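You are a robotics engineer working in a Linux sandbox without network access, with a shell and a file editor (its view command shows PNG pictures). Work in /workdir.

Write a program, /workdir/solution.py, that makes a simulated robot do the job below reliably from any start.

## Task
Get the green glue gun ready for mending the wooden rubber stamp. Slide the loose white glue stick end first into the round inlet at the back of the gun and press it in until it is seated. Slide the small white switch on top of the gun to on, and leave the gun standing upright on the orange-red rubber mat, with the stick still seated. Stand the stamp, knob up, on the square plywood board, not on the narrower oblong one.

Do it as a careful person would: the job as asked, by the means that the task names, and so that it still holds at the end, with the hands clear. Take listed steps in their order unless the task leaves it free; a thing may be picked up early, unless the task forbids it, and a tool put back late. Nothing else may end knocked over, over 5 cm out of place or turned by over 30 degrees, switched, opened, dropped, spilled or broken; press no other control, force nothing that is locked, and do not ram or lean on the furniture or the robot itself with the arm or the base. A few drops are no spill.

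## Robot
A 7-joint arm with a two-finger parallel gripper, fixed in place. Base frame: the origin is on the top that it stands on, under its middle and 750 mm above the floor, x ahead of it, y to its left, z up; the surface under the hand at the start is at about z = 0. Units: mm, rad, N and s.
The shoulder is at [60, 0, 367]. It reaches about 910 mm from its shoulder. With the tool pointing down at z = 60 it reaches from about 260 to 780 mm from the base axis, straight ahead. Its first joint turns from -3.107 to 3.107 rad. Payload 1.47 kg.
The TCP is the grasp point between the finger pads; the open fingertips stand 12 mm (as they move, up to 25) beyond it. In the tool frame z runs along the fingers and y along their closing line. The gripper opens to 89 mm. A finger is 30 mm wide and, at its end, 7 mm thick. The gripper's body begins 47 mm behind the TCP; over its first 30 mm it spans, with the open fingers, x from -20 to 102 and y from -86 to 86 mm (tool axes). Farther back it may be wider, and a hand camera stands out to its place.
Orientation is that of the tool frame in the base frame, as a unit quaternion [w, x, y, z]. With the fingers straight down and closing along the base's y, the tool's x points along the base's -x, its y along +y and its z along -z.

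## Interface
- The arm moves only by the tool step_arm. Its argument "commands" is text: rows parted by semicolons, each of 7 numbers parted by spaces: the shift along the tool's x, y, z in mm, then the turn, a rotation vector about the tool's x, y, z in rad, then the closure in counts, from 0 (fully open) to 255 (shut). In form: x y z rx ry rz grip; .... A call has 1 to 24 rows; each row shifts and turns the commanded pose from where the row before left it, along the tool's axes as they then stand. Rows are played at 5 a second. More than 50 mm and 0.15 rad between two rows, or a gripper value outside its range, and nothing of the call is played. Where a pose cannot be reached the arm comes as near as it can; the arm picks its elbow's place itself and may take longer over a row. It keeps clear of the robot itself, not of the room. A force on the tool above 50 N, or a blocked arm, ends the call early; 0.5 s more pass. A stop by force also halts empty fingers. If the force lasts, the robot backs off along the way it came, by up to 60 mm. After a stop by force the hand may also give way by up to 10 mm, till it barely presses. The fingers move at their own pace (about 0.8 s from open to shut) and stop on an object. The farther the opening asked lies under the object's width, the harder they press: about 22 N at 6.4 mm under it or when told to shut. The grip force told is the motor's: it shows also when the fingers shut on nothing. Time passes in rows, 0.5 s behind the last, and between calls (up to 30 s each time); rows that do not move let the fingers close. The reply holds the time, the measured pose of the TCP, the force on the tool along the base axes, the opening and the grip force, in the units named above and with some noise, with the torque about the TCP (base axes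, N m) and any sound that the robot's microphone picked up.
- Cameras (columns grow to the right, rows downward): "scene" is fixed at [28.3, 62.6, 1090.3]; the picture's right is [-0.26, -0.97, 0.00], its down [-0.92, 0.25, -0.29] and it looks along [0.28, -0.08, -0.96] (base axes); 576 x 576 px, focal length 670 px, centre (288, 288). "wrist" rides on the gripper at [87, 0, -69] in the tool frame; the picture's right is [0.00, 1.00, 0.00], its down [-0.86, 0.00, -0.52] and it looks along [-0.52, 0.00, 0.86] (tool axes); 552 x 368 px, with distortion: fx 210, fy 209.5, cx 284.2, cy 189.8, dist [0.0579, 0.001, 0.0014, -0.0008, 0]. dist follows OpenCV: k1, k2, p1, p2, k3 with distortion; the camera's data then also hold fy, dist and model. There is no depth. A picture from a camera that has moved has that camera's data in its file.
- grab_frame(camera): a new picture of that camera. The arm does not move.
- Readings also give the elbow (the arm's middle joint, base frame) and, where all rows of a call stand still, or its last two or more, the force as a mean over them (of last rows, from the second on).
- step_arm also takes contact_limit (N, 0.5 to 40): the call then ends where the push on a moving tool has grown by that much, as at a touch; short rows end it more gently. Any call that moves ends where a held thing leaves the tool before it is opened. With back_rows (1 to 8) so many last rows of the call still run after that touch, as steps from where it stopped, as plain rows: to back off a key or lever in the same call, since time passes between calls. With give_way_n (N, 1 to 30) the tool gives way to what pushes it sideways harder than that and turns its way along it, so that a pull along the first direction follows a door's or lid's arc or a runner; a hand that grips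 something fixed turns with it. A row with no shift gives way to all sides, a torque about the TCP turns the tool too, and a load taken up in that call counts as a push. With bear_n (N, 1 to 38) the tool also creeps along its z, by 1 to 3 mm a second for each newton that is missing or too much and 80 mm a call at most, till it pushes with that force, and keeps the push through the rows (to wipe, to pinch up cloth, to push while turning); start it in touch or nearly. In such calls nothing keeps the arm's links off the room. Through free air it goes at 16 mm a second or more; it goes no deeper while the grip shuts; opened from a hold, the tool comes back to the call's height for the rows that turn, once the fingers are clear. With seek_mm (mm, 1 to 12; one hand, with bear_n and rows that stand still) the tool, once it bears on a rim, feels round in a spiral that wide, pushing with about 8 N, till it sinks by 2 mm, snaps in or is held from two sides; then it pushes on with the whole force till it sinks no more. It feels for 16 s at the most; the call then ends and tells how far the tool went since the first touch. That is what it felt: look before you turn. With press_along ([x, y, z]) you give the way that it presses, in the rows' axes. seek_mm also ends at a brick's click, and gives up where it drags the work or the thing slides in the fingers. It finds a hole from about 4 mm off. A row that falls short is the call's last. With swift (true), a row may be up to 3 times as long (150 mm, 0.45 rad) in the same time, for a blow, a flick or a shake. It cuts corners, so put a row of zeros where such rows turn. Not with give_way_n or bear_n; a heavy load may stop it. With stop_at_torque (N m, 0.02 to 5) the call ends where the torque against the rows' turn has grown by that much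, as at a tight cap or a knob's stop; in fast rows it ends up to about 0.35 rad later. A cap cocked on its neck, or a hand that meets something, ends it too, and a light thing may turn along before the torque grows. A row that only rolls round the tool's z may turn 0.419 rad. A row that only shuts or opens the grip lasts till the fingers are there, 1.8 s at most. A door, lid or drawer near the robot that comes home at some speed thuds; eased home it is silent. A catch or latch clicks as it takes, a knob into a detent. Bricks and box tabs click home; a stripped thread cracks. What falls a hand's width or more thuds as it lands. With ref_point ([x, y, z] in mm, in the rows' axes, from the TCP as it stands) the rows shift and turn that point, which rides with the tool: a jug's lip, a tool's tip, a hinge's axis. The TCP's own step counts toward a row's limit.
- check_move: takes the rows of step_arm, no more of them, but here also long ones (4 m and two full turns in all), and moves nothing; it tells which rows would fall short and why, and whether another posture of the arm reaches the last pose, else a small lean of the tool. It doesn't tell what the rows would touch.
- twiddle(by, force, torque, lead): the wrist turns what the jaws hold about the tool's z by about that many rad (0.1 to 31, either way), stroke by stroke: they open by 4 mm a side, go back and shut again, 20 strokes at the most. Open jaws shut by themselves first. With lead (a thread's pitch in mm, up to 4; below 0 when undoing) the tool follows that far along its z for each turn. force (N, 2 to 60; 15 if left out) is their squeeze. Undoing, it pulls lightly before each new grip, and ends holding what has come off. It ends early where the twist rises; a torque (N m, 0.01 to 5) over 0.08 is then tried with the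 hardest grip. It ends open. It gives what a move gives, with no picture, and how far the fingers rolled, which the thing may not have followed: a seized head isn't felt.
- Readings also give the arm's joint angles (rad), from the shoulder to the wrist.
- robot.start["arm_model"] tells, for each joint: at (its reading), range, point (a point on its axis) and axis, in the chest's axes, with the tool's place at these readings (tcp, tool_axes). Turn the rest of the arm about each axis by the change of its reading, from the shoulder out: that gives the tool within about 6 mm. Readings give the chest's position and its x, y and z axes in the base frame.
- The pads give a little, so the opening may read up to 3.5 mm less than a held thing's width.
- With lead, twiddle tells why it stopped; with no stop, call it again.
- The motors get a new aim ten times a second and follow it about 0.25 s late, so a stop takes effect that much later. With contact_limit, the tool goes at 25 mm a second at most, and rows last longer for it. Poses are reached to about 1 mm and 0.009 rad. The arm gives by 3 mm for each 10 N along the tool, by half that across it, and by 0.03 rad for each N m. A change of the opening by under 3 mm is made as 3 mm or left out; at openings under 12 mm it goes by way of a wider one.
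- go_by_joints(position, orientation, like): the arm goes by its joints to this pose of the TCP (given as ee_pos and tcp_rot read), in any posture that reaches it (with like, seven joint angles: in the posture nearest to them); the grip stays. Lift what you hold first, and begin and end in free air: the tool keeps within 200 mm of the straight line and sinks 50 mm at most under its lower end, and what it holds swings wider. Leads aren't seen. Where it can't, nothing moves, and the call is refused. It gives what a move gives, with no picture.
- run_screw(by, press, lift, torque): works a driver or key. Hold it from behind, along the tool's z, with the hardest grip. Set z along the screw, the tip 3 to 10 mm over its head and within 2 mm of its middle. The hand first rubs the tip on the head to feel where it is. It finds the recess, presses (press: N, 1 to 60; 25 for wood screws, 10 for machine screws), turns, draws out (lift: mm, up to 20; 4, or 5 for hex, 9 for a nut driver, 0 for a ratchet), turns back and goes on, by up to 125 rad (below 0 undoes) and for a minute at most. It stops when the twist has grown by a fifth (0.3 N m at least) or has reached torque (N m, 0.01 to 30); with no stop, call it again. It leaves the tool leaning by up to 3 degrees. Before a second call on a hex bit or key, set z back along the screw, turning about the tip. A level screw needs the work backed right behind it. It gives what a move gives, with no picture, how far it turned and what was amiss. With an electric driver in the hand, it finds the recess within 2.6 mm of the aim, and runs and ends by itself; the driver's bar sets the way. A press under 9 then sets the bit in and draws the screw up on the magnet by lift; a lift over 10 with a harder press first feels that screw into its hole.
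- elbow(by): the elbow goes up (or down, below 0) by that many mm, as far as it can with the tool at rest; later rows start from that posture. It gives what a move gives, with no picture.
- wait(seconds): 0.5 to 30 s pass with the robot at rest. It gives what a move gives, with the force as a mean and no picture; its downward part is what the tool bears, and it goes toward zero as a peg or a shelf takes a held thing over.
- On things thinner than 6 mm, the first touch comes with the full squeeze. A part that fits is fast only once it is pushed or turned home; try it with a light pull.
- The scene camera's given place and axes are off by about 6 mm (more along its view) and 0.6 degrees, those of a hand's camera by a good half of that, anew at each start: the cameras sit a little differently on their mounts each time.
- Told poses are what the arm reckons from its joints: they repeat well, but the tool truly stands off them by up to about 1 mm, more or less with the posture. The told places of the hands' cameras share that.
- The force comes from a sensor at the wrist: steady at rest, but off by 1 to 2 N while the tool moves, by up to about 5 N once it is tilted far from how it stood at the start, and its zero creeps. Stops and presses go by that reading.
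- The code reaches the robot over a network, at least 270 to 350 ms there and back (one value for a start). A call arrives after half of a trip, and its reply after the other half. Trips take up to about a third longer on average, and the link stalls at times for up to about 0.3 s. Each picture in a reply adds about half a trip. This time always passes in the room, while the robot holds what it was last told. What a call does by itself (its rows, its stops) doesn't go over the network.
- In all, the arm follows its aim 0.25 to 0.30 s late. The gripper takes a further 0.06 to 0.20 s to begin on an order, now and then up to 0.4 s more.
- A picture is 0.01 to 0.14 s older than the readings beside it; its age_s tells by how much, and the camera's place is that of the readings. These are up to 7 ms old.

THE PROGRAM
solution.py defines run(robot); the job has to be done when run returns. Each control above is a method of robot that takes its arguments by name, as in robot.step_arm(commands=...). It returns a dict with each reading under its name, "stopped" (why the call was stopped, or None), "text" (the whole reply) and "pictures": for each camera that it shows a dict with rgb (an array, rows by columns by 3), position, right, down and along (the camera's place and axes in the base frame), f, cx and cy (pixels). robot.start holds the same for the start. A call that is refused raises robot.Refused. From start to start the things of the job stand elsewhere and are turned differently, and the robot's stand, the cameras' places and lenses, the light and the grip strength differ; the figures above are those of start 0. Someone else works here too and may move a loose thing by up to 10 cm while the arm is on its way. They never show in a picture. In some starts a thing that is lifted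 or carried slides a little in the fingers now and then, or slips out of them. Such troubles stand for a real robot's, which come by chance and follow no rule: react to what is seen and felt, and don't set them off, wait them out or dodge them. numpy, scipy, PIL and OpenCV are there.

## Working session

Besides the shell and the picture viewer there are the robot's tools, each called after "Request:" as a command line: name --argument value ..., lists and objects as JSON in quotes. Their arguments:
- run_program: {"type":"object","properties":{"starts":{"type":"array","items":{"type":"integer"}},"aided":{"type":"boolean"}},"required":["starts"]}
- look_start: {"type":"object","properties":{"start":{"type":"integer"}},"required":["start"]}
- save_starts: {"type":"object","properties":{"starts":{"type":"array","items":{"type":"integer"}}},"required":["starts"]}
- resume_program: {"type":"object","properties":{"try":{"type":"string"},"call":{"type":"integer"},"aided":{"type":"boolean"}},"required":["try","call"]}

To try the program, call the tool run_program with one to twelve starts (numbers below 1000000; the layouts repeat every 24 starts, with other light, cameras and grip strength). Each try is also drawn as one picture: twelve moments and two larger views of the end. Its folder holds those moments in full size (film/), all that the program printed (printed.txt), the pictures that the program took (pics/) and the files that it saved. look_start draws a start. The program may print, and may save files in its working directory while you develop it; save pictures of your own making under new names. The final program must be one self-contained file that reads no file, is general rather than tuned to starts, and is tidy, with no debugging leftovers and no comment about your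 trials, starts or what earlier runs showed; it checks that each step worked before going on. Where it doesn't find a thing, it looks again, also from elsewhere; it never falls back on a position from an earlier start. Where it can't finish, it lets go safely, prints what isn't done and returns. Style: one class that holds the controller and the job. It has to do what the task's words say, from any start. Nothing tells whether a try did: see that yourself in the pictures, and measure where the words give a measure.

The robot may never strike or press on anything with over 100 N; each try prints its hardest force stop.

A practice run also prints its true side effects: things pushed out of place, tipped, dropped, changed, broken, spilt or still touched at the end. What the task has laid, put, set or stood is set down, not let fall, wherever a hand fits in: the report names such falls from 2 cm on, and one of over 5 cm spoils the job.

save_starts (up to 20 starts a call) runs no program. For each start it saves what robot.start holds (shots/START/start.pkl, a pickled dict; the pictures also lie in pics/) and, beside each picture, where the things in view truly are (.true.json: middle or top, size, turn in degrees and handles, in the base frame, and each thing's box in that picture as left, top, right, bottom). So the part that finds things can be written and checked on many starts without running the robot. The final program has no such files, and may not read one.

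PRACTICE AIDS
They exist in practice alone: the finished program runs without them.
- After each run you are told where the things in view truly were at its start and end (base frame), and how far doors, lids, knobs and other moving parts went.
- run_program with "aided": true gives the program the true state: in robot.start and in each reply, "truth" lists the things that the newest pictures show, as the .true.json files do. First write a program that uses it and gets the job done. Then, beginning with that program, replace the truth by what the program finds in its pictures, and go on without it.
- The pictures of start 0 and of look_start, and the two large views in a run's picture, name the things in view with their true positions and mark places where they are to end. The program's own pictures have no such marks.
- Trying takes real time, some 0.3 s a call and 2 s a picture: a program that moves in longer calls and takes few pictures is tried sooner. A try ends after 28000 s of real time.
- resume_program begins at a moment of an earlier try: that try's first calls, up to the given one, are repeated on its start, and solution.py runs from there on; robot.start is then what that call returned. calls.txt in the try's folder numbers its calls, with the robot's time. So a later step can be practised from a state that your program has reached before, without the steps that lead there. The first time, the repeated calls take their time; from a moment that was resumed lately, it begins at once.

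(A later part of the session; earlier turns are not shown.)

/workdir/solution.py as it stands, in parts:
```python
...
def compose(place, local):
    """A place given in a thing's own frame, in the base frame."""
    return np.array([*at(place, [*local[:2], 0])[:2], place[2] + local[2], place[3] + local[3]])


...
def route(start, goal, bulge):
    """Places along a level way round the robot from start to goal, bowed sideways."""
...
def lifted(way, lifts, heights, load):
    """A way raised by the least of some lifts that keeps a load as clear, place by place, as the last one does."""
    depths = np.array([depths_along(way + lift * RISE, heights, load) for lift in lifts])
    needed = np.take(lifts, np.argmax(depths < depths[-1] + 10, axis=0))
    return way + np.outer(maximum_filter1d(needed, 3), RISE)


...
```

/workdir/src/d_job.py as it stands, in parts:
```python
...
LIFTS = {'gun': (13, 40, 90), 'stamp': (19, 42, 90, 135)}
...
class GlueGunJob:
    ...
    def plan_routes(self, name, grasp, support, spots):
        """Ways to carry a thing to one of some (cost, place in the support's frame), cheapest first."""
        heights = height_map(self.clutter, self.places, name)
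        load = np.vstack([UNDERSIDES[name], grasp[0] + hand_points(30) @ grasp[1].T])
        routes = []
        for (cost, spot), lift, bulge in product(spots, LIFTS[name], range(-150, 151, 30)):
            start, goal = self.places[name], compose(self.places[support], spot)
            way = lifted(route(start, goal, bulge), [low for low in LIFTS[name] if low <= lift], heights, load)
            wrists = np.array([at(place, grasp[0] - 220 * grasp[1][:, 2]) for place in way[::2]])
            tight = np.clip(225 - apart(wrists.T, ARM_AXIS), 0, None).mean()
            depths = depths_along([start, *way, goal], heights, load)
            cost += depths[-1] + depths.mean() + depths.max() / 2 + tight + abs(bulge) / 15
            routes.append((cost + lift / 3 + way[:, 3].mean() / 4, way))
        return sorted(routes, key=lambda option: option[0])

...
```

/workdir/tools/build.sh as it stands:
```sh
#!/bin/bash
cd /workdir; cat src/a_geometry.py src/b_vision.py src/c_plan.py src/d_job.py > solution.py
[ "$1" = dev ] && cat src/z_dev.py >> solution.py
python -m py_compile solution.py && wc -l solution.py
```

Request:
run_program --starts '[140,143,132]' --aided true

```text
start 140: the program ran to its end; ended at 287 s after 188 calls; force stops 0; side effects: none; picture: runs/052_start140/film.png
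truly, at the start (base frame, mm): hot melt stick middle [270.0, -120.0, 5.0], turned -90.0 degrees; glue gun inlet top [522.0, -247.0, 95.0], turned -105.0 degrees; glue gun switch middle [517.0, -282.0, 117.0], slid to 0.0 (shut 0.0, open 9.0); rubber stamp middle [96.0, -198.0, 38.0], turned -142.0 degrees; plywood coaster blank middle [309.0, -5.0, 3.0], turned 30.0 degrees; glue gun middle [525.0, -228.0, 56.0], turned 81.0 degrees; iron rest top [249.0, -342.0, 6.0], turned -102.0 degrees; glue pump middle [356.0, 330.0, 166.0], slid to -0.0 (shut 0.0, open 13.0); flat paste brush middle [274.0, 200.0, 87.0], turned 90.0 degrees; dryer switch middle [520.0, 95.0, 58.0], slid to 0.0 (shut 0.0, open 9.0)
truly, at the end (base frame, mm): hot melt stick middle [270.0, -120.0, 5.0], turned -90.0 degrees; glue gun inlet top [522.0, -247.0, 95.0], turned -105.0 degrees; glue gun switch middle [517.0, -282.0, 117.0], slid to 0.0 (shut 0.0, open 9.0); rubber stamp middle [307.0, -5.0, 43.0], turned -117.0 degrees; plywood coaster blank middle [309.0, -5.0, 3.0], turned 30.0 degrees; glue gun middle [525.0, -228.0, 56.0], turned 81.0 degrees; iron rest top [249.0, -342.0, 6.0], turned -102.0 degrees; dryer switch middle [520.0, 95.0, 58.0], slid to 0.0 (shut 0.0, open 9.0); glue drip tile middle [450.0, -38.0, 3.0], turned 94.0 degrees; craft dryer middle [520.0, 120.0, 27.0], turned 90.0 degrees; flat paste brush middle [274.0, 200.0, 87.0], turned 90.0 degrees; glue pump middle [356.0, 330.0, 166.0], slid to -0.0 (shut 0.0, open 13.0); brush pot middle [300.0, 200.0, 40.0], turned 90.0 degrees; glue pump bottle middle [370.0, 330.0, 67.0], turned -90.0 degrees
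truly, parts that move: glue gun switch slides from 0 (shut) to 9 (open) mm: 0 at the start, 0 to 0 on the way, 0 at the end; glue pump slides from 0 (shut) to 13 (open) mm: -0 at the start, -0 to -0 on the way, -0 at the end; dryer switch slides from 0 (shut) to 9 (open) mm: 0 at the start, 0 to 0 on the way, 0 at the end; glue gun trigger slides from 0 (shut) to 13 (open) mm: -0 at the start, -0 to -0 on the way, -0 at the end
[86]   see_stamp #14 True stamp on its side [0.87, 0.87, 0.92] [  58.8 -151.3    2.2    0. ] [60.0, -151.0, 15.0] 91
[147]   see_stamp #19 True stamp on its side [0.89, 0.61, 0.63] [  98.4 -221.2    4.6    0. ] [100.0, -219.0, 15.0] 91
True

start 143: the program ran to its end; ended at 321 s after 212 calls; force stops 0; side effects: none; picture: runs/052_start143/film.png
truly, at the start (base frame, mm): hot melt stick middle [283.0, 42.0, 5.0], turned -135.0 degrees; glue gun inlet top [439.0, -196.0, 95.0], turned 111.0 degrees; glue gun switch middle [426.0, -162.0, 117.0], slid to 0.0 (shut 0.0, open 9.0); rubber stamp middle [218.0, 24.0, 38.0], turned 53.0 degrees; plywood coaster blank middle [373.0, 105.0, 3.0], turned -79.0 degrees; glue gun middle [446.0, -213.0, 56.0], turned -70.0 degrees; iron rest top [161.0, -272.0, 6.0], turned 36.0 degrees; glue gun trigger middle [441.0, -203.0, 56.0], slid to -0.0 (shut 0.0, open 13.0); silicone iron rest middle [161.0, -272.0, 3.0], turned 36.0 degrees
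truly, at the end (base frame, mm): hot melt stick middle [341.0, 4.0, 6.0], turned 45.0 degrees; glue gun inlet top [439.0, -196.0, 95.0], turned 111.0 degrees; glue gun switch middle [426.0, -162.0, 117.0], slid to 0.0 (shut 0.0, open 9.0); rubber stamp middle [373.0, 107.0, 43.0], turned 110.0 degrees; plywood coaster blank middle [373.0, 105.0, 3.0], turned -79.0 degrees; glue gun middle [446.0, -213.0, 56.0], turned -70.0 degrees; iron rest top [161.0, -272.0, 6.0], turned 36.0 degrees; flat paste brush middle [512.0, 266.0, 87.0], turned 45.0 degrees; brush pot middle [530.0, 247.0, 40.0], turned 45.0 degrees; dryer switch middle [612.0, 18.0, 58.0], slid to 0.0 (shut 0.0, open 9.0); glue drip tile middle [468.0, -27.0, 3.0], turned 49.0 degrees; craft dryer middle [629.0, 35.0, 27.0], turned 45.0 degrees; plywood offcut middle [435.0, 364.0, 2.0], turned 131.0 degrees; blank gift card middle [296.0, 368.0, 0.0], its own corners [[289.0, 294.0, 0.0], [365.0, 396.0, 0.0], [304.0, 441.0, 0.0], [228.0, 340.0, 0.0]], 100% lying open
truly, parts that move: glue gun switch slides from 0 (shut) to 9 (open) mm: 0 at the start, 0 to 0 on the way, 0 at the end; glue gun trigger slides from 0 (shut) to 13 (open) mm: -0 at the start, -0 to -0 on the way, -0 at the end; dryer switch slides from 0 (shut) to 9 (open) mm: 0 at the start, 0 to 0 on the way, 0 at the end
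[86]   see_stamp #14 True stamp on its side [0.87, 0.89, 0.92] [175.5  61.6   2.5   0. ] [172.0, 59.0, 15.0] 91
[99]   see #15 stamp False q=0.09 shift 0.0 err [  4.1  -1.2 -89.2]
^^^^^^^^
  File "solution.py", line 1284, in first_in_reach
    s.checks=0; c=super().first_in_reach(options,what); s.say('  plan',what,'checks',s.checks,'cost',float(sorted(o[0] for o in options)[s.checks-1]),*(('lift',float(c[:,3].max()),float(c[:,3].mean()),'turn',float(np.degrees(c[-1][2]-c[0][2])),'from',c[0][:2],'mid',c[10][:2],'to',c[-1][:2]) if isinstance(c,np.ndarray) else ())); return c
                  ~~~~~~~~~~~~~~~~~~~~~~^^^^^^^^^^^^^^
  File "solution.py", line 822, in first_in_reach
    raise LookupError(f'{what} is out of reach')
LookupError: the fallen stamp is out of reach

Setback: the stamp is no longer where it was.
[125]   see_stamp #19 True stamp on its side [0.87, 0.91, 0.88] [174.1  62.5   2.5   0. ] [172.0, 59.0, 15.0] 91
[184]   see_stamp #24 True stamp on its side [0.79, 0.85, 0.77] [212.7 139.6   0.9   0. ] [211.0, 135.0, 15.0] 91
True

start 132: the program ran to its end; ended at 527 s after 332 calls; force stops 0; side effects: none; picture: runs/052_start132/film.png
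truly, at the start (base frame, mm): hot melt stick middle [270.0, -120.0, 5.0], turned -90.0 degrees; glue gun inlet top [436.0, -181.0, 95.0], turned 44.0 degrees; glue gun switch middle [463.0, -156.0, 117.0], slid to 0.0 (shut 0.0, open 9.0); rubber stamp middle [158.0, -224.0, 38.0], turned -131.0 degrees; plywood coaster blank middle [165.0, 330.0, 3.0], turned 106.0 degrees; glue gun middle [422.0, -194.0, 56.0], turned -138.0 degrees; iron rest top [390.0, -378.0, 6.0], turned -99.0 degrees; glue drip tile middle [450.0, -38.0, 3.0], turned 94.0 degrees; dryer switch middle [520.0, 95.0, 58.0], slid to 0.0 (shut 0.0, open 9.0); flat paste brush middle [274.0, 200.0, 87.0], turned 90.0 degrees; craft dryer middle [520.0, 120.0, 27.0], turned 90.0 degrees
truly, at the end (base frame, mm): hot melt stick middle [270.0, -120.0, 5.0], turned -90.0 degrees; glue gun inlet top [436.0, -181.0, 95.0], turned 44.0 degrees; glue gun switch middle [463.0, -156.0, 117.0], slid to 0.0 (shut 0.0, open 9.0); rubber stamp middle [165.0, 328.0, 43.0], turned 136.0 degrees; plywood coaster blank middle [165.0, 330.0, 3.0], turned 106.0 degrees; glue gun middle [422.0, -194.0, 56.0], turned -138.0 degrees; iron rest top [390.0, -378.0, 6.0], turned -99.0 degrees; glue pump middle [356.0, 330.0, 166.0], slid to -0.0 (shut 0.0, open 13.0); flat paste brush middle [274.0, 200.0, 87.0], turned 90.0 degrees; glue pump bottle middle [370.0, 330.0, 67.0], turned -90.0 degrees; plywood offcut middle [150.0, 215.0, 2.0], turned 176.0 degrees; brush pot middle [300.0, 200.0, 40.0], turned 90.0 degrees; sponge middle [150.0, 530.0, 16.0]; scrap bowl middle [-50.0, 250.0, 26.0], turned 90.0 degrees; rinsing jar middle [0.0, 550.0, 48.0], turned 90.0 degrees; ink pad middle [350.0, 475.0, 6.0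], turned 90.0 degrees
truly, parts that move: glue gun switch slides from 0 (shut) to 9 (open) mm: 0 at the start, 0 to 0 on the way, 0 at the end; dryer switch slides from 0 (shut) to 9 (open) mm: 0 at the start, 0 to 0 on the way, 0 at the end; glue pump slides from 0 (shut) to 13 (open) mm: -0 at the start, -0 to -0 on the way, -0 at the end; glue gun trigger slides from 0 (shut) to 13 (open) mm: -0 at the start, -0 to -0 on the way, -0 at the end; ink pad lid turns from 0 (shut) to 180 (open) degrees: 180 at the start, 180 to 180 on the way, 180 at the end
[82]   see_stamp #14 True stamp on its side [0.96, 0.85, 0.93] [ 117.3 -187.1    2.4    0. ] [116.0, -187.0, 15.0] 91
[148]   see_stamp #19 True stamp on its side [0.72, 0.59, 0.6] [ 118.3 -270.6    4.8    0. ] [116.0, -268.0, 15.0] 91
Setback: the stamp has slipped out of the fingers.
[207]   see_stamp #23 True stamp on its side [0.87, 0.94, 0.87] [ 125.3 -233.8    0.8    0. ] [123.0, -234.0, 15.0] 91
Setback: the arm stopped short: out of reach.
[283]   see_stamp #27 True stamp on its side [0.85, 0.92, 0.86] [ 125.8 -233.     0.8    0. ] [123.0, -233.0, 15.0] 91
Setback: the stamp has slipped out of the fingers.
Setback: the stamp has slipped out of the fingers.
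False
```

```bash
cd /workdir && sed -n '/see_stamp #19/,$p' runs/052_start132/dev.txt | grep -v -E "unwind|see #" | cut -c1-210 | head -44
```

```text
[148]   see_stamp #19 True stamp on its side [0.72, 0.59, 0.6] [ 118.3 -270.6    4.8    0. ] [116.0, -268.0, 15.0] 91
[148] > right_stamp
[153]   plan the fallen stamp checks 1 cost -15.8
[156]   plan a place to stand the fallen stamp checks 1 cost 14.8
[162]   picked stamp 27.7 [ 122.5 -302.9   29.7] polar [-0.1  0.   0.5] j [-1.4  0.6  0.   2.3  0.   0.8  0. ]
[172]    reply [ 135.2 -288.3   94.2] F [-1.7, -0.4, -1.7] op 0.0 stopped in row 1: the held thing left the tool; the commanded pose is  []
!!! Setback: the stamp has slipped out of the fingers.
[172] > recover
[180] > stand_stamp
[207]   see_stamp #23 True stamp on its side [0.87, 0.94, 0.87] [ 125.3 -233.8    0.8    0. ] [123.0, -234.0, 15.0] 91
[207] > right_stamp
[212]   plan the fallen stamp checks 1 cost 7.4
[217]   plan a place to stand the fallen stamp checks 1 cost 15.6
[223]   picked stamp 27.7 [ 143.8 -214.3   31.7] polar [ 2.  -0.2 -0.1] j [-0.1  0.8 -1.1  2.9 -1.1 -0.5 -0.7]
[233]    reply [ 140.7 -233.4   90.9] F [-3.4, 1.7, 0.6] op 27.7 None ['out of reach, approached as far as the arm can: row 15 (row 15: joint 5, 6 at its end (1 is at the shoulder); short by 2.0 mm and 0.052 ra
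!!! Setback: the arm stopped short: out of reach.
[233] > recover
[257] > stand_stamp
[283]   see_stamp #27 True stamp on its side [0.85, 0.92, 0.86] [ 125.8 -233.     0.8    0. ] [123.0, -233.0, 15.0] 91
[283] > right_stamp
[287]   plan the fallen stamp checks 1 cost 6.6
[293]   plan a place to stand the fallen stamp checks 1 cost 12.9
[300]   picked stamp 27.7 [ 145.2 -214.2   31.6] polar [ 2.  -0.2 -0.1] j [-1.1  0.3 -0.2  2.8 -2.   0.1 -0.1]
[312]    reply [ 106.3 -263.1   67.2] F [-2.2, 1.7, 1.8] op 27.7 stopped in row 6: the force on the tool changed by as much as was aske []
[317] > stand_stamp
[346]   see_stamp #31 True stamp [0.97, 0.93, 0.94] [ 112.7 -247.9    2.9    0. ] [111.0, -246.0, 38.0] 0
[346]   plan the stamp checks 1 cost 2.1
[360]   picked stamp 27.4 [ 112.3 -247.6   78.8] polar [-0. -0. -0.] j [-1.4  0.   0.   3.  -0.1  0.1  0.1]
[360]   plan the way to the board checks 1 cost 64.1 lift 140.0 59.5 turn 111.2 from [ 112.3 -247.8] mid [360.  -14.3] to [163.7 331.6]
[366]    reply [ 161.5 -239.1  103.2] F [0.7, -0.4, 0.0] op 0.0 stopped in row 1: the held thing left the tool; the commanded pose is  []
!!! Setback: the stamp has slipped out of the fingers.
[366] > recover
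[371] > stand_stamp
[394]   see_stamp #36 True stamp [0.97, 0.94, 0.93] [ 150.8 -243.7    3.1    0. ] [149.0, -242.0, 38.0] 0
[394]   plan the stamp checks 1 cost 1.8
[411]   picked stamp 27.4 [ 150.4 -244.8   78.9] polar [-0.6  0.  -0. ] j [-1.3  0.1  0.1  3.  -0.   0.1  0.6]
[411]   plan the way to the board checks 1 cost 62.1 lift 140.0 60.5 turn 142.8 from [ 150.2 -244.5] mid [363.9   7.7] to [163.7 331.6]
[422]    reply [ 290.7 -161.1  103.4] F [0.8, -0.2, -0.2] op 0.0 stopped in row 3: the held thing left the tool; the commanded pose is  []
!!! Setback: the stamp has slipped out of the fingers.
[422] > recover
[427] > stand_stamp
[450]   see_stamp #41 True stamp [0.95, 0.76, 0.93] [ 275.1 -172.3    0.5    0. ] [272.0, -172.0, 38.0] 0
[450]   plan the stamp checks 1 cost 1.8
[466]   picked stamp 27.4 [ 274.4 -173.7   79.1] polar [-0.6  0.  -0. ] j [-0.7  0.1  0.   2.9 -0.   0.1  0.6]
```

```bash
cd /workdir && grep -h "^Setback" runs/0[2-4]*/printed.txt | sort | uniq -c | sort -rn | cut -c1-120 | head -20; python3 - <<'E'
p='/workdir/src/d_job.py'; s=open(p).read()
def rep(old,new):
    global s
    assert s.count(old)==1,(s.count(old),old)
    s=s.replace(old,new)
rep('''        routes = []
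        for (cost, spot), lift, bulge in product(spots, LIFTS[name], range(-150, 151, 30)):
            start, goal = self.places[name], compose(self.places[support], spot)
            way = lifted(route(start, goal, bulge), [low for low in LIFTS[name] if low <= lift], heights, load)
''','''        sag = 20 * np.hypot(*grasp[1][:2, 2])    # the fingers of a leaning hand reach lower
        routes = []
        for (cost, spot), lift, bulge in product(spots, LIFTS[name], range(-150, 151, 30)):
            start, goal = self.places[name], compose(self.places[support], spot)
            way = lifted(route(start, goal, bulge), [low + sag for low in LIFTS[name] if low <= lift], heights, load)
''')
open(p,'w').write(s)
E
tools/build.sh && cp solution.py tmp/solution_v4.py && awk 'length>120' solution.py | wc -l
```

```text
     47 Setback: the arm stopped short: out of reach.
     24 Setback: the stamp has slipped out of the fingers.
     24 Setback: the gun cannot be made out.
     22 Setback: the stick is out of reach.
     17 Setback: the way to the mat is out of reach.
     15 Setback: the fingers have missed the stick.
     12 Setback: the stamp is no longer where it was.
      9 Setback: the stamp is out of reach.
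      8 Setback: the stamp is not to be found.
      8 Setback: the fallen stamp is out of reach.
      7 Setback: the gun has slid in the fingers.
      4 Setback: the fingers met something on their way down to the stick.
      2 Setback: the stick does not enter the inlet.
      2 Setback: the gun has slipped out of the fingers.
      2 Setback: the fingers met something behind the switch.
      1 Setback: the fingers met something on their way down to the stamp.
      1 Setback: the arm stopped short: stopped in row 2: the arm was blocked (arm near the robot's body); the commanded
1239 solution.py
0
```

Request:
run_program --starts '[20004,20125,20246,20367,20488,20609,20730,20851,20972,21093,21214,21335]'

```text
start 20004: the program ran to its end; ended at 352 s after 243 calls; force stops 0; side effects: none; picture: runs/053_start20004/film.png
truly, at the start (base frame, mm): hot melt stick middle [270.0, -120.0, 5.0], turned -90.0 degrees; glue gun inlet top [436.0, -181.0, 95.0], turned 44.0 degrees; glue gun switch middle [463.0, -156.0, 117.0], slid to 0.0 (shut 0.0, open 9.0); rubber stamp middle [158.0, -224.0, 38.0], turned -131.0 degrees; plywood coaster blank middle [165.0, 330.0, 3.0], turned 106.0 degrees; glue gun middle [422.0, -194.0, 56.0], turned -138.0 degrees; iron rest top [390.0, -378.0, 6.0], turned -99.0 degrees; glue gun trigger middle [431.0, -186.0, 56.0], slid to -0.0 (shut 0.0, open 13.0); dryer switch middle [520.0, 95.0, 58.0], slid to 0.0 (shut 0.0, open 9.0); glue drip tile middle [450.0, -38.0, 3.0], turned 94.0 degrees; flat paste brush middle [274.0, 200.0, 87.0], turned 90.0 degrees; craft dryer middle [520.0, 120.0, 27.0], turned 90.0 degrees
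truly, at the end (base frame, mm): hot melt stick middle [456.0, -390.0, 100.0], turned -99.0 degrees; glue gun inlet top [406.0, -381.0, 101.0], turned -40.0 degrees; glue gun switch middle [433.0, -385.0, 123.0], slid to 9.0 (shut 0.0, open 9.0); rubber stamp middle [166.0, 331.0, 43.0], turned 7.0 degrees; plywood coaster blank middle [165.0, 330.0, 3.0], turned 106.0 degrees; glue gun middle [387.0, -378.0, 62.0], turned 170.0 degrees; silicone iron rest middle [390.0, -378.0, 3.0], turned -99.0 degrees; glue drip tile middle [450.0, -38.0, 3.0], turned 94.0 degrees
truly, parts that move: glue gun switch slides from 0 (shut) to 9 (open) mm: 0 at the start, 0 to 9 on the way, 9 at the end; glue gun trigger slides from 0 (shut) to 13 (open) mm: -0 at the start, -0 to -0 on the way, -0 at the end; dryer switch slides from 0 (shut) to 9 (open) mm: 0 at the start, 0 to 0 on the way, 0 at the end; glue pump slides from 0 (shut) to 13 (open) mm: -0 at the start, -0 to -0 on the way, -0 at the end; ink pad lid turns from 0 (shut) to 180 (open) degrees: 180 at the start, 180 to 180 on the way, 180 at the end
The job is done.

start 20125: the program ran to its end; ended at 348 s after 251 calls; force stops 0; side effects: none; picture: runs/053_start20125/film.png
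truly, at the start (base frame, mm): hot melt stick middle [247.0, 7.0, 5.0], turned -135.0 degrees; glue gun inlet top [379.0, -219.0, 95.0], turned 147.0 degrees; glue gun switch middle [415.0, -221.0, 117.0], slid to 0.0 (shut 0.0, open 9.0); rubber stamp middle [178.0, 98.0, 38.0], turned 143.0 degrees; plywood coaster blank middle [309.0, 57.0, 3.0], turned 28.0 degrees; glue gun middle [360.0, -219.0, 56.0], turned 178.0 degrees; iron rest top [99.0, -246.0, 6.0], turned -131.0 degrees; flat paste brush middle [477.0, 230.0, 87.0], turned 45.0 degrees; glue pump middle [627.0, 264.0, 166.0], slid to -0.0 (shut 0.0, open 13.0); brush pot middle [495.0, 212.0, 40.0], turned 45.0 degrees
truly, at the end (base frame, mm): hot melt stick middle [165.0, -297.0, 100.0], turned -123.0 degrees; glue gun inlet top [123.0, -269.0, 101.0], turned -81.0 degrees; glue gun switch middle [146.0, -284.0, 123.0], slid to 9.0 (shut 0.0, open 9.0); rubber stamp middle [309.0, 60.0, 43.0], turned 115.0 degrees; plywood coaster blank middle [309.0, 57.0, 3.0], turned 28.0 degrees; glue gun middle [107.0, -259.0, 62.0], turned 147.0 degrees; iron rest top [99.0, -246.0, 6.0], turned -131.0 degrees; silicone iron rest middle [99.0, -246.0, 3.0], turned -131.0 degrees
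truly, parts that move: glue gun switch slides from 0 (shut) to 9 (open) mm: 0 at the start, 0 to 9 on the way, 9 at the end; glue pump slides from 0 (shut) to 13 (open) mm: -0 at the start, -0 to -0 on the way, -0 at the end; dryer switch slides from 0 (shut) to 9 (open) mm: 0 at the start, 0 to 0 on the way, 0 at the end; glue gun trigger slides from 0 (shut) to 13 (open) mm: -0 at the start, -0 to -0 on the way, -0 at the end
The job is done.

start 20246: the program ran to its end; ended at 282 s after 202 calls; force stops 0; side effects: none; picture: runs/053_start20246/film.png
truly, at the start (base frame, mm): hot melt stick middle [170.0, 280.0, 5.0], turned -90.0 degrees; glue gun inlet top [370.0, 199.0, 95.0], turned -75.0 degrees; glue gun switch middle [381.0, 164.0, 117.0], slid to 0.0 (shut 0.0, open 9.0); rubber stamp middle [194.0, 336.0, 38.0], turned -16.0 degrees; plywood coaster blank middle [174.0, 420.0, 3.0], turned 175.0 degrees; glue gun middle [364.0, 217.0, 56.0], turned 107.0 degrees; iron rest top [373.0, 1.0, 6.0], turned -112.0 degrees; silicone iron rest middle [373.0, 1.0, 3.0], turned -112.0 degrees
truly, at the end (base frame, mm): hot melt stick middle [436.0, -22.0, 100.0], turned 67.0 degrees; glue gun inlet top [389.0, -4.0, 101.0], turned -2.0 degrees; glue gun switch middle [414.0, -14.0, 123.0], slid to 9.0 (shut 0.0, open 9.0); rubber stamp middle [174.0, 419.0, 43.0], turned -10.0 degrees; plywood coaster blank middle [174.0, 420.0, 3.0], turned 175.0 degrees; glue gun middle [372.0, 2.0, 62.0], turned 159.0 degrees; iron rest top [373.0, 1.0, 6.0], turned -112.0 degrees; silicone iron rest middle [373.0, 1.0, 3.0], turned -112.0 degrees
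truly, parts that move: glue gun switch slides from 0 (shut) to 9 (open) mm: 0 at the start, 0 to 9 on the way, 9 at the end; dryer switch slides from 0 (shut) to 9 (open) mm: 0 at the start, 0 to 0 on the way, 0 at the end; glue gun trigger slides from 0 (shut) to 13 (open) mm: -0 at the start, -0 to -0 on the way, -0 at the end
The job is done.

start 20367: the program ran to its end; ended at 320 s after 217 calls; force stops 0; side effects: none; picture: runs/053_start20367/film.png
truly, at the start (base frame, mm): hot melt stick middle [270.0, -120.0, 5.0], turned -90.0 degrees; glue gun inlet top [326.0, -229.0, 95.0], turned -18.0 degrees; glue gun switch middle [359.0, -245.0, 117.0], slid to 0.0 (shut 0.0, open 9.0); rubber stamp middle [59.0, -180.0, 38.0], turned -83.0 degrees; plywood coaster blank middle [309.0, 71.0, 3.0], turned -97.0 degrees; glue gun middle [309.0, -221.0, 56.0], turned 154.0 degrees; iron rest top [333.0, -414.0, 6.0], turned -77.0 degrees; dryer switch middle [520.0, 95.0, 58.0], slid to 0.0 (shut 0.0, open 9.0); glue gun trigger middle [320.0, -226.0, 56.0], slid to -0.0 (shut 0.0, open 13.0); glue drip tile middle [450.0, -38.0, 3.0], turned 94.0 degrees; flat paste brush middle [274.0, 200.0, 87.0], turned 90.0 degrees; craft dryer middle [520.0, 120.0, 27.0], turned 90.0 degrees; glue pump middle [356.0, 330.0, 166.0], slid to -0.0 (shut 0.0, open 13.0); brush pot middle [300.0, 200.0, 40.0], turned 90.0 degrees
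truly, at the end (base frame, mm): hot melt stick middle [400.0, -399.0, 100.0], turned 101.0 degrees; glue gun inlet top [351.0, -410.0, 101.0], turned 25.0 degrees; glue gun switch middle [377.0, -404.0, 123.0], slid to 9.0 (shut 0.0, open 9.0); rubber stamp middle [306.0, 69.0, 43.0], turned 24.0 degrees; plywood coaster blank middle [309.0, 71.0, 3.0], turned -97.0 degrees; glue gun middle [332.0, -415.0, 62.0], turned -167.0 degrees; iron rest top [333.0, -414.0, 6.0], turned -77.0 degrees; silicone iron rest middle [333.0, -414.0, 3.0], turned -77.0 degrees; glue drip tile middle [450.0, -38.0, 3.0], turned 94.0 degrees
truly, parts that move: glue gun switch slides from 0 (shut) to 9 (open) mm: 0 at the start, 0 to 9 on the way, 9 at the end; dryer switch slides from 0 (shut) to 9 (open) mm: 0 at the start, 0 to 0 on the way, 0 at the end; glue gun trigger slides from 0 (shut) to 13 (open) mm: -0 at the start, -0 to -0 on the way, -0 at the end; glue pump slides from 0 (shut) to 13 (open) mm: -0 at the start, -0 to -0 on the way, -0 at the end
The job is done.

start 20488: the program ran to its end; ended at 321 s after 250 calls; force stops 0; side effects: none; picture: runs/053_start20488/film.png
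truly, at the start (base frame, mm): hot melt stick middle [318.0, 78.0, 5.0], turned -135.0 degrees; glue gun inlet top [429.0, -96.0, 95.0], turned 159.0 degrees; glue gun switch middle [394.0, -84.0, 117.0], slid to 0.0 (shut 0.0, open 9.0); rubber stamp middle [197.0, 218.0, 38.0], turned 21.0 degrees; plywood coaster blank middle [378.0, 153.0, 3.0], turned 116.0 degrees; glue gun middle [447.0, -102.0, 56.0], turned -19.0 degrees; iron rest top [197.0, -196.0, 6.0], turned -162.0 degrees; glue drip tile middle [503.0, 8.0, 3.0], turned 49.0 degrees; dryer switch middle [647.0, 53.0, 58.0], slid to 0.0 (shut 0.0, open 9.0)
truly, at the end (base frame, mm): hot melt stick middle [218.0, -260.0, 100.0], turned 16.0 degrees; glue gun inlet top [203.0, -212.0, 101.0], turned -65.0 degrees; glue gun switch middle [211.0, -238.0, 123.0], slid to 9.0 (shut 0.0, open 9.0); rubber stamp middle [375.0, 154.0, 43.0], turned -11.0 degrees; plywood coaster blank middle [378.0, 153.0, 3.0], turned 116.0 degrees; glue gun middle [197.0, -194.0, 62.0], turned 107.0 degrees; silicone iron rest middle [197.0, -196.0, 3.0], turned -162.0 degrees
truly, parts that move: glue gun switch slides from 0 (shut) to 9 (open) mm: 0 at the start, 0 to 9 on the way, 9 at the end; dryer switch slides from 0 (shut) to 9 (open) mm: 0 at the start, 0 to 0 on the way, 0 at the end; glue gun trigger slides from 0 (shut) to 13 (open) mm: -0 at the start, -0 to -0 on the way, -0 at the end
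The job is done.

start 20609: the program ran to its end; ended at 287 s after 206 calls; force stops 0; side effects: none; picture: runs/053_start20609/film.png
truly, at the start (base frame, mm): hot melt stick middle [270.0, -120.0, 5.0], turned -90.0 degrees; glue gun inlet top [371.0, -286.0, 95.0], turned -12.0 degrees; glue gun switch middle [407.0, -292.0, 117.0], slid to 0.0 (shut 0.0, open 9.0); rubber stamp middle [205.0, -187.0, 38.0], turned -70.0 degrees; plywood coaster blank middle [302.0, 67.0, 3.0], turned -21.0 degrees; glue gun middle [352.0, -283.0, 56.0], turned 170.0 degrees; iron rest top [367.0, -451.0, 6.0], turned -93.0 degrees; silicone iron rest middle [367.0, -451.0, 3.0], turned -93.0 degrees
truly, at the end (base frame, mm): hot melt stick middle [435.0, -456.0, 100.0], turned 86.0 degrees; glue gun inlet top [385.0, -454.0, 101.0], turned 14.0 degrees; glue gun switch middle [412.0, -455.0, 123.0], slid to 9.0 (shut 0.0, open 9.0); rubber stamp middle [300.0, 67.0, 43.0], turned -3.0 degrees; plywood coaster blank middle [302.0, 67.0, 3.0], turned -21.0 degrees; glue gun middle [366.0, -454.0, 62.0], turned 177.0 degrees; iron rest top [367.0, -451.0, 6.0], turned -93.0 degrees; glue gun trigger middle [378.0, -454.0, 62.0], slid to -0.0 (shut 0.0, open 13.0); silicone iron rest middle [367.0, -451.0, 3.0], turned -93.0 degrees; glue drip tile middle [450.0, -38.0, 3.0], turned 94.0 degrees
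truly, parts that move: glue gun switch slides from 0 (shut) to 9 (open) mm: 0 at the start, 0 to 9 on the way, 9 at the end; dryer switch slides from 0 (shut) to 9 (open) mm: 0 at the start, 0 to 0 on the way, 0 at the end; glue pump slides from 0 (shut) to 13 (open) mm: -0 at the start, -0 to -0 on the way, -0 at the end; glue gun trigger slides from 0 (shut) to 13 (open) mm: -0 at the start, -0 to -0 on the way, -0 at the end
The job is done.

start 20730: the program ran to its end; ended at 296 s after 224 calls; force stops 0; side effects: none; picture: runs/053_start20730/film.png
truly, at the start (base frame, mm): hot melt stick middle [318.0, 78.0, 5.0], turned -135.0 degrees; glue gun inlet top [324.0, -126.0, 95.0], turned 122.0 degrees; glue gun switch middle [304.0, -96.0, 117.0], slid to 0.0 (shut 0.0, open 9.0); rubber stamp middle [163.0, 437.0, 38.0], turned -9.0 degrees; plywood coaster blank middle [190.0, 277.0, 3.0], turned 21.0 degrees; glue gun middle [335.0, -141.0, 56.0], turned -56.0 degrees; iron rest top [204.0, -237.0, 6.0], turned 41.0 degrees
truly, at the end (base frame, mm): hot melt stick middle [250.0, -288.0, 100.0], turned 40.0 degrees; glue gun inlet top [216.0, -251.0, 101.0], turned -86.0 degrees; glue gun switch middle [234.0, -272.0, 123.0], slid to 9.0 (shut 0.0, open 9.0); rubber stamp middle [189.0, 276.0, 43.0], turned -21.0 degrees; plywood coaster blank middle [190.0, 277.0, 3.0], turned 21.0 degrees; glue gun middle [203.0, -237.0, 62.0], turned 131.0 degrees; iron rest top [204.0, -237.0, 6.0], turned 41.0 degrees; silicone iron rest middle [204.0, -237.0, 3.0], turned 41.0 degrees
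truly, parts that move: glue gun switch slides from 0 (shut) to 9 (open) mm: 0 at the start, 0 to 9 on the way, 9 at the end; dryer switch slides from 0 (shut) to 9 (open) mm: 0 at the start, 0 to 0 on the way, 0 at the end; glue gun trigger slides from 0 (shut) to 13 (open) mm: -0 at the start, -0 to -0 on the way, -0 at the end
The job is done.

start 20851: the program ran to its end; ended at 283 s after 214 calls; force stops 0; side effects: none; picture: runs/053_start20851/film.png
truly, at the start (base frame, mm): hot melt stick middle [170.0, 280.0, 5.0], turned -90.0 degrees; glue gun inlet top [401.0, 165.0, 95.0], turned 152.0 degrees; glue gun switch middle [367.0, 176.0, 117.0], slid to 0.0 (shut 0.0, open 9.0); rubber stamp middle [204.0, 371.0, 38.0], turned 162.0 degrees; plywood coaster blank middle [307.0, 482.0, 3.0], turned -153.0 degrees; glue gun middle [420.0, 159.0, 56.0], turned -19.0 degrees; iron rest top [376.0, -46.0, 6.0], turned -132.0 degrees
truly, at the end (base frame, mm): hot melt stick middle [427.0, -89.0, 100.0], turned -132.0 degrees; glue gun inlet top [390.0, -55.0, 101.0], turned -37.0 degrees; glue gun switch middle [410.0, -73.0, 123.0], slid to 9.0 (shut 0.0, open 9.0); rubber stamp middle [306.0, 482.0, 43.0], turned 156.0 degrees; plywood coaster blank middle [307.0, 482.0, 3.0], turned -153.0 degrees; glue gun middle [376.0, -42.0, 62.0], turned 138.0 degrees; iron rest top [376.0, -46.0, 6.0], turned -132.0 degrees; silicone iron rest middle [376.0, -46.0, 3.0], turned -132.0 degrees
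truly, parts that move: glue gun switch slides from 0 (shut) to 9 (open) mm: 0 at the start, 0 to 9 on the way, 9 at the end; dryer switch slides from 0 (shut) to 9 (open) mm: 0 at the start, 0 to 0 on the way, 0 at the end; glue gun trigger slides from 0 (shut) to 13 (open) mm: -0 at the start, -0 to -0 on the way, -0 at the end; glue pump slides from 0 (shut) to 13 (open) mm: -0 at the start, -0 to -0 on the way, -0 at the end
The job is done.

start 20972: the program ran to its end; ended at 298 s after 225 calls; force stops 0; side effects: none; picture: runs/053_start20972/film.png
truly, at the start (base frame, mm): hot melt stick middle [270.0, -120.0, 5.0], turned -90.0 degrees; glue gun inlet top [522.0, -247.0, 95.0], turned -105.0 degrees; glue gun switch middle [517.0, -282.0, 117.0], slid to 0.0 (shut 0.0, open 9.0); rubber stamp middle [96.0, -198.0, 38.0], turned -142.0 degrees; plywood coaster blank middle [309.0, -5.0, 3.0], turned 30.0 degrees; glue gun middle [525.0, -228.0, 56.0], turned 81.0 degrees; iron rest top [249.0, -342.0, 6.0], turned -102.0 degrees
truly, at the end (base frame, mm): hot melt stick middle [314.0, -357.0, 100.0], turned 78.0 degrees; glue gun inlet top [265.0, -346.0, 101.0], turned -9.0 degrees; glue gun switch middle [292.0, -352.0, 123.0], slid to 9.0 (shut 0.0, open 9.0); rubber stamp middle [305.0, -5.0, 43.0], turned -63.0 degrees; plywood coaster blank middle [309.0, -5.0, 3.0], turned 30.0 degrees; glue gun middle [247.0, -343.0, 62.0], turned 168.0 degrees; iron rest top [249.0, -342.0, 6.0], turned -102.0 degrees; silicone iron rest middle [249.0, -342.0, 3.0], turned -102.0 degrees
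truly, parts that move: glue gun switch slides from 0 (shut) to 9 (open) mm: 0 at the start, 0 to 9 on the way, 9 at the end; glue gun trigger slides from 0 (shut) to 13 (open) mm: -0 at the start, -0 to -0 on the way, -0 at the end; dryer switch slides from 0 (shut) to 9 (open) mm: 0 at the start, 0 to 0 on the way, 0 at the end; glue pump slides from 0 (shut) to 13 (open) mm: -0 at the start, -0 to -0 on the way, -0 at the end
The job is done.

start 21093: the program ran to its end; ended at 342 s after 240 calls; force stops 0; side effects: none; picture: runs/053_start21093/film.png
truly, at the start (base frame, mm): hot melt stick middle [270.0, -120.0, 5.0], turned -90.0 degrees; glue gun inlet top [423.0, -212.0, 95.0], turned -169.0 degrees; glue gun switch middle [388.0, -220.0, 117.0], slid to 0.0 (shut 0.0, open 9.0); rubber stamp middle [0.0, -197.0, 38.0], turned 69.0 degrees; plywood coaster blank middle [312.0, 22.0, 3.0], turned -140.0 degrees; glue gun middle [441.0, -207.0, 56.0], turned 13.0 degrees; iron rest top [364.0, -441.0, 6.0], turned 117.0 degrees; silicone iron rest middle [364.0, -441.0, 3.0], turned 117.0 degrees
truly, at the end (base frame, mm): hot melt stick middle [426.0, -412.0, 100.0], turned -62.0 degrees; glue gun inlet top [380.0, -434.0, 101.0], turned 4.0 degrees; glue gun switch middle [404.0, -422.0, 123.0], slid to 9.0 (shut 0.0, open 9.0); rubber stamp middle [313.0, 22.0, 43.0], turned -178.0 degrees; plywood coaster blank middle [312.0, 22.0, 3.0], turned -140.0 degrees; glue gun middle [364.0, -443.0, 62.0], turned -153.0 degrees; iron rest top [364.0, -441.0, 6.0], turned 117.0 degrees; silicone iron rest middle [364.0, -441.0, 3.0], turned 117.0 degrees; glue drip tile middle [450.0, -38.0, 3.0], turned 94.0 degrees
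truly, parts that move: glue gun switch slides from 0 (shut) to 9 (open) mm: 0 at the start, 0 to 9 on the way, 9 at the end; dryer switch slides from 0 (shut) to 9 (open) mm: 0 at the start, 0 to 0 on the way, 0 at the end; glue pump slides from 0 (shut) to 13 (open) mm: -0 at the start, -0 to -0 on the way, -0 at the end; glue gun trigger slides from 0 (shut) to 13 (open) mm: -0 at the start, -0 to -0 on the way, -0 at the end
The job is done.

start 21214: the program ran to its end; ended at 297 s after 213 calls; force stops 0; side effects: none; picture: runs/053_start21214/film.png
truly, at the start (base frame, mm): hot melt stick middle [354.0, 42.0, 5.0], turned -135.0 degrees; glue gun inlet top [372.0, -109.0, 95.0], turned -19.0 degrees; glue gun switch middle [406.0, -120.0, 117.0], slid to 0.0 (shut 0.0, open 9.0); rubber stamp middle [190.0, 47.0, 38.0], turned -26.0 degrees; plywood coaster blank middle [276.0, 165.0, 3.0], turned 61.0 degrees; glue gun middle [354.0, -103.0, 56.0], turned 162.0 degrees; iron rest top [226.0, -281.0, 6.0], turned -39.0 degrees; glue gun trigger middle [365.0, -107.0, 56.0], slid to -0.0 (shut 0.0, open 13.0); silicone iron rest middle [226.0, -281.0, 3.0], turned -39.0 degrees
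truly, at the end (base frame, mm): hot melt stick middle [284.0, -242.0, 100.0], turned 124.0 degrees; glue gun inlet top [243.0, -271.0, 101.0], turned 19.0 degrees; glue gun switch middle [265.0, -256.0, 123.0], slid to 9.0 (shut 0.0, open 9.0); rubber stamp middle [276.0, 165.0, 43.0], turned -9.0 degrees; plywood coaster blank middle [276.0, 165.0, 3.0], turned 61.0 degrees; glue gun middle [227.0, -282.0, 62.0], turned -146.0 degrees; iron rest top [226.0, -281.0, 6.0], turned -39.0 degrees; silicone iron rest middle [226.0, -281.0, 3.0], turned -39.0 degrees
truly, parts that move: glue gun switch slides from 0 (shut) to 9 (open) mm: 0 at the start, 0 to 9 on the way, 9 at the end; glue gun trigger slides from 0 (shut) to 13 (open) mm: -0 at the start, -0 to -0 on the way, -0 at the end; dryer switch slides from 0 (shut) to 9 (open) mm: 0 at the start, 0 to 0 on the way, 0 at the end
The job is done.

start 21335: the program ran to its end; ended at 302 s after 220 calls; force stops 0; side effects: none; picture: runs/053_start21335/film.png
truly, at the start (base frame, mm): hot melt stick middle [283.0, 42.0, 5.0], turned -135.0 degrees; glue gun inlet top [439.0, -196.0, 95.0], turned 111.0 degrees; glue gun switch middle [426.0, -162.0, 117.0], slid to 0.0 (shut 0.0, open 9.0); rubber stamp middle [218.0, 24.0, 38.0], turned 53.0 degrees; plywood coaster blank middle [373.0, 105.0, 3.0], turned -79.0 degrees; glue gun middle [446.0, -214.0, 56.0], turned -70.0 degrees; iron rest top [160.0, -272.0, 6.0], turned 36.0 degrees
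truly, at the end (base frame, mm): hot melt stick middle [201.0, -330.0, 100.0], turned -143.0 degrees; glue gun inlet top [171.0, -288.0, 101.0], turned -112.0 degrees; glue gun switch middle [187.0, -310.0, 123.0], slid to 9.0 (shut 0.0, open 9.0); rubber stamp middle [373.0, 102.0, 43.0], turned 64.0 degrees; plywood coaster blank middle [373.0, 105.0, 3.0], turned -79.0 degrees; glue gun middle [159.0, -273.0, 62.0], turned 127.0 degrees; iron rest top [160.0, -272.0, 6.0], turned 36.0 degrees; silicone iron rest middle [160.0, -272.0, 3.0], turned 36.0 degrees
truly, parts that move: glue gun switch slides from 0 (shut) to 9 (open) mm: 0 at the start, 0 to 9 on the way, 9 at the end; glue gun trigger slides from 0 (shut) to 13 (open) mm: -0 at the start, -0 to -0 on the way, -0 at the end; dryer switch slides from 0 (shut) to 9 (open) mm: 0 at the start, 0 to 0 on the way, 0 at the end; glue pump slides from 0 (shut) to 13 (open) mm: -0 at the start, -0 to -0 on the way, -0 at the end
The job is done.
```

```bash
cd /workdir; cmp solution.py tmp/solution_v4.py
```

```text
(no output)
```

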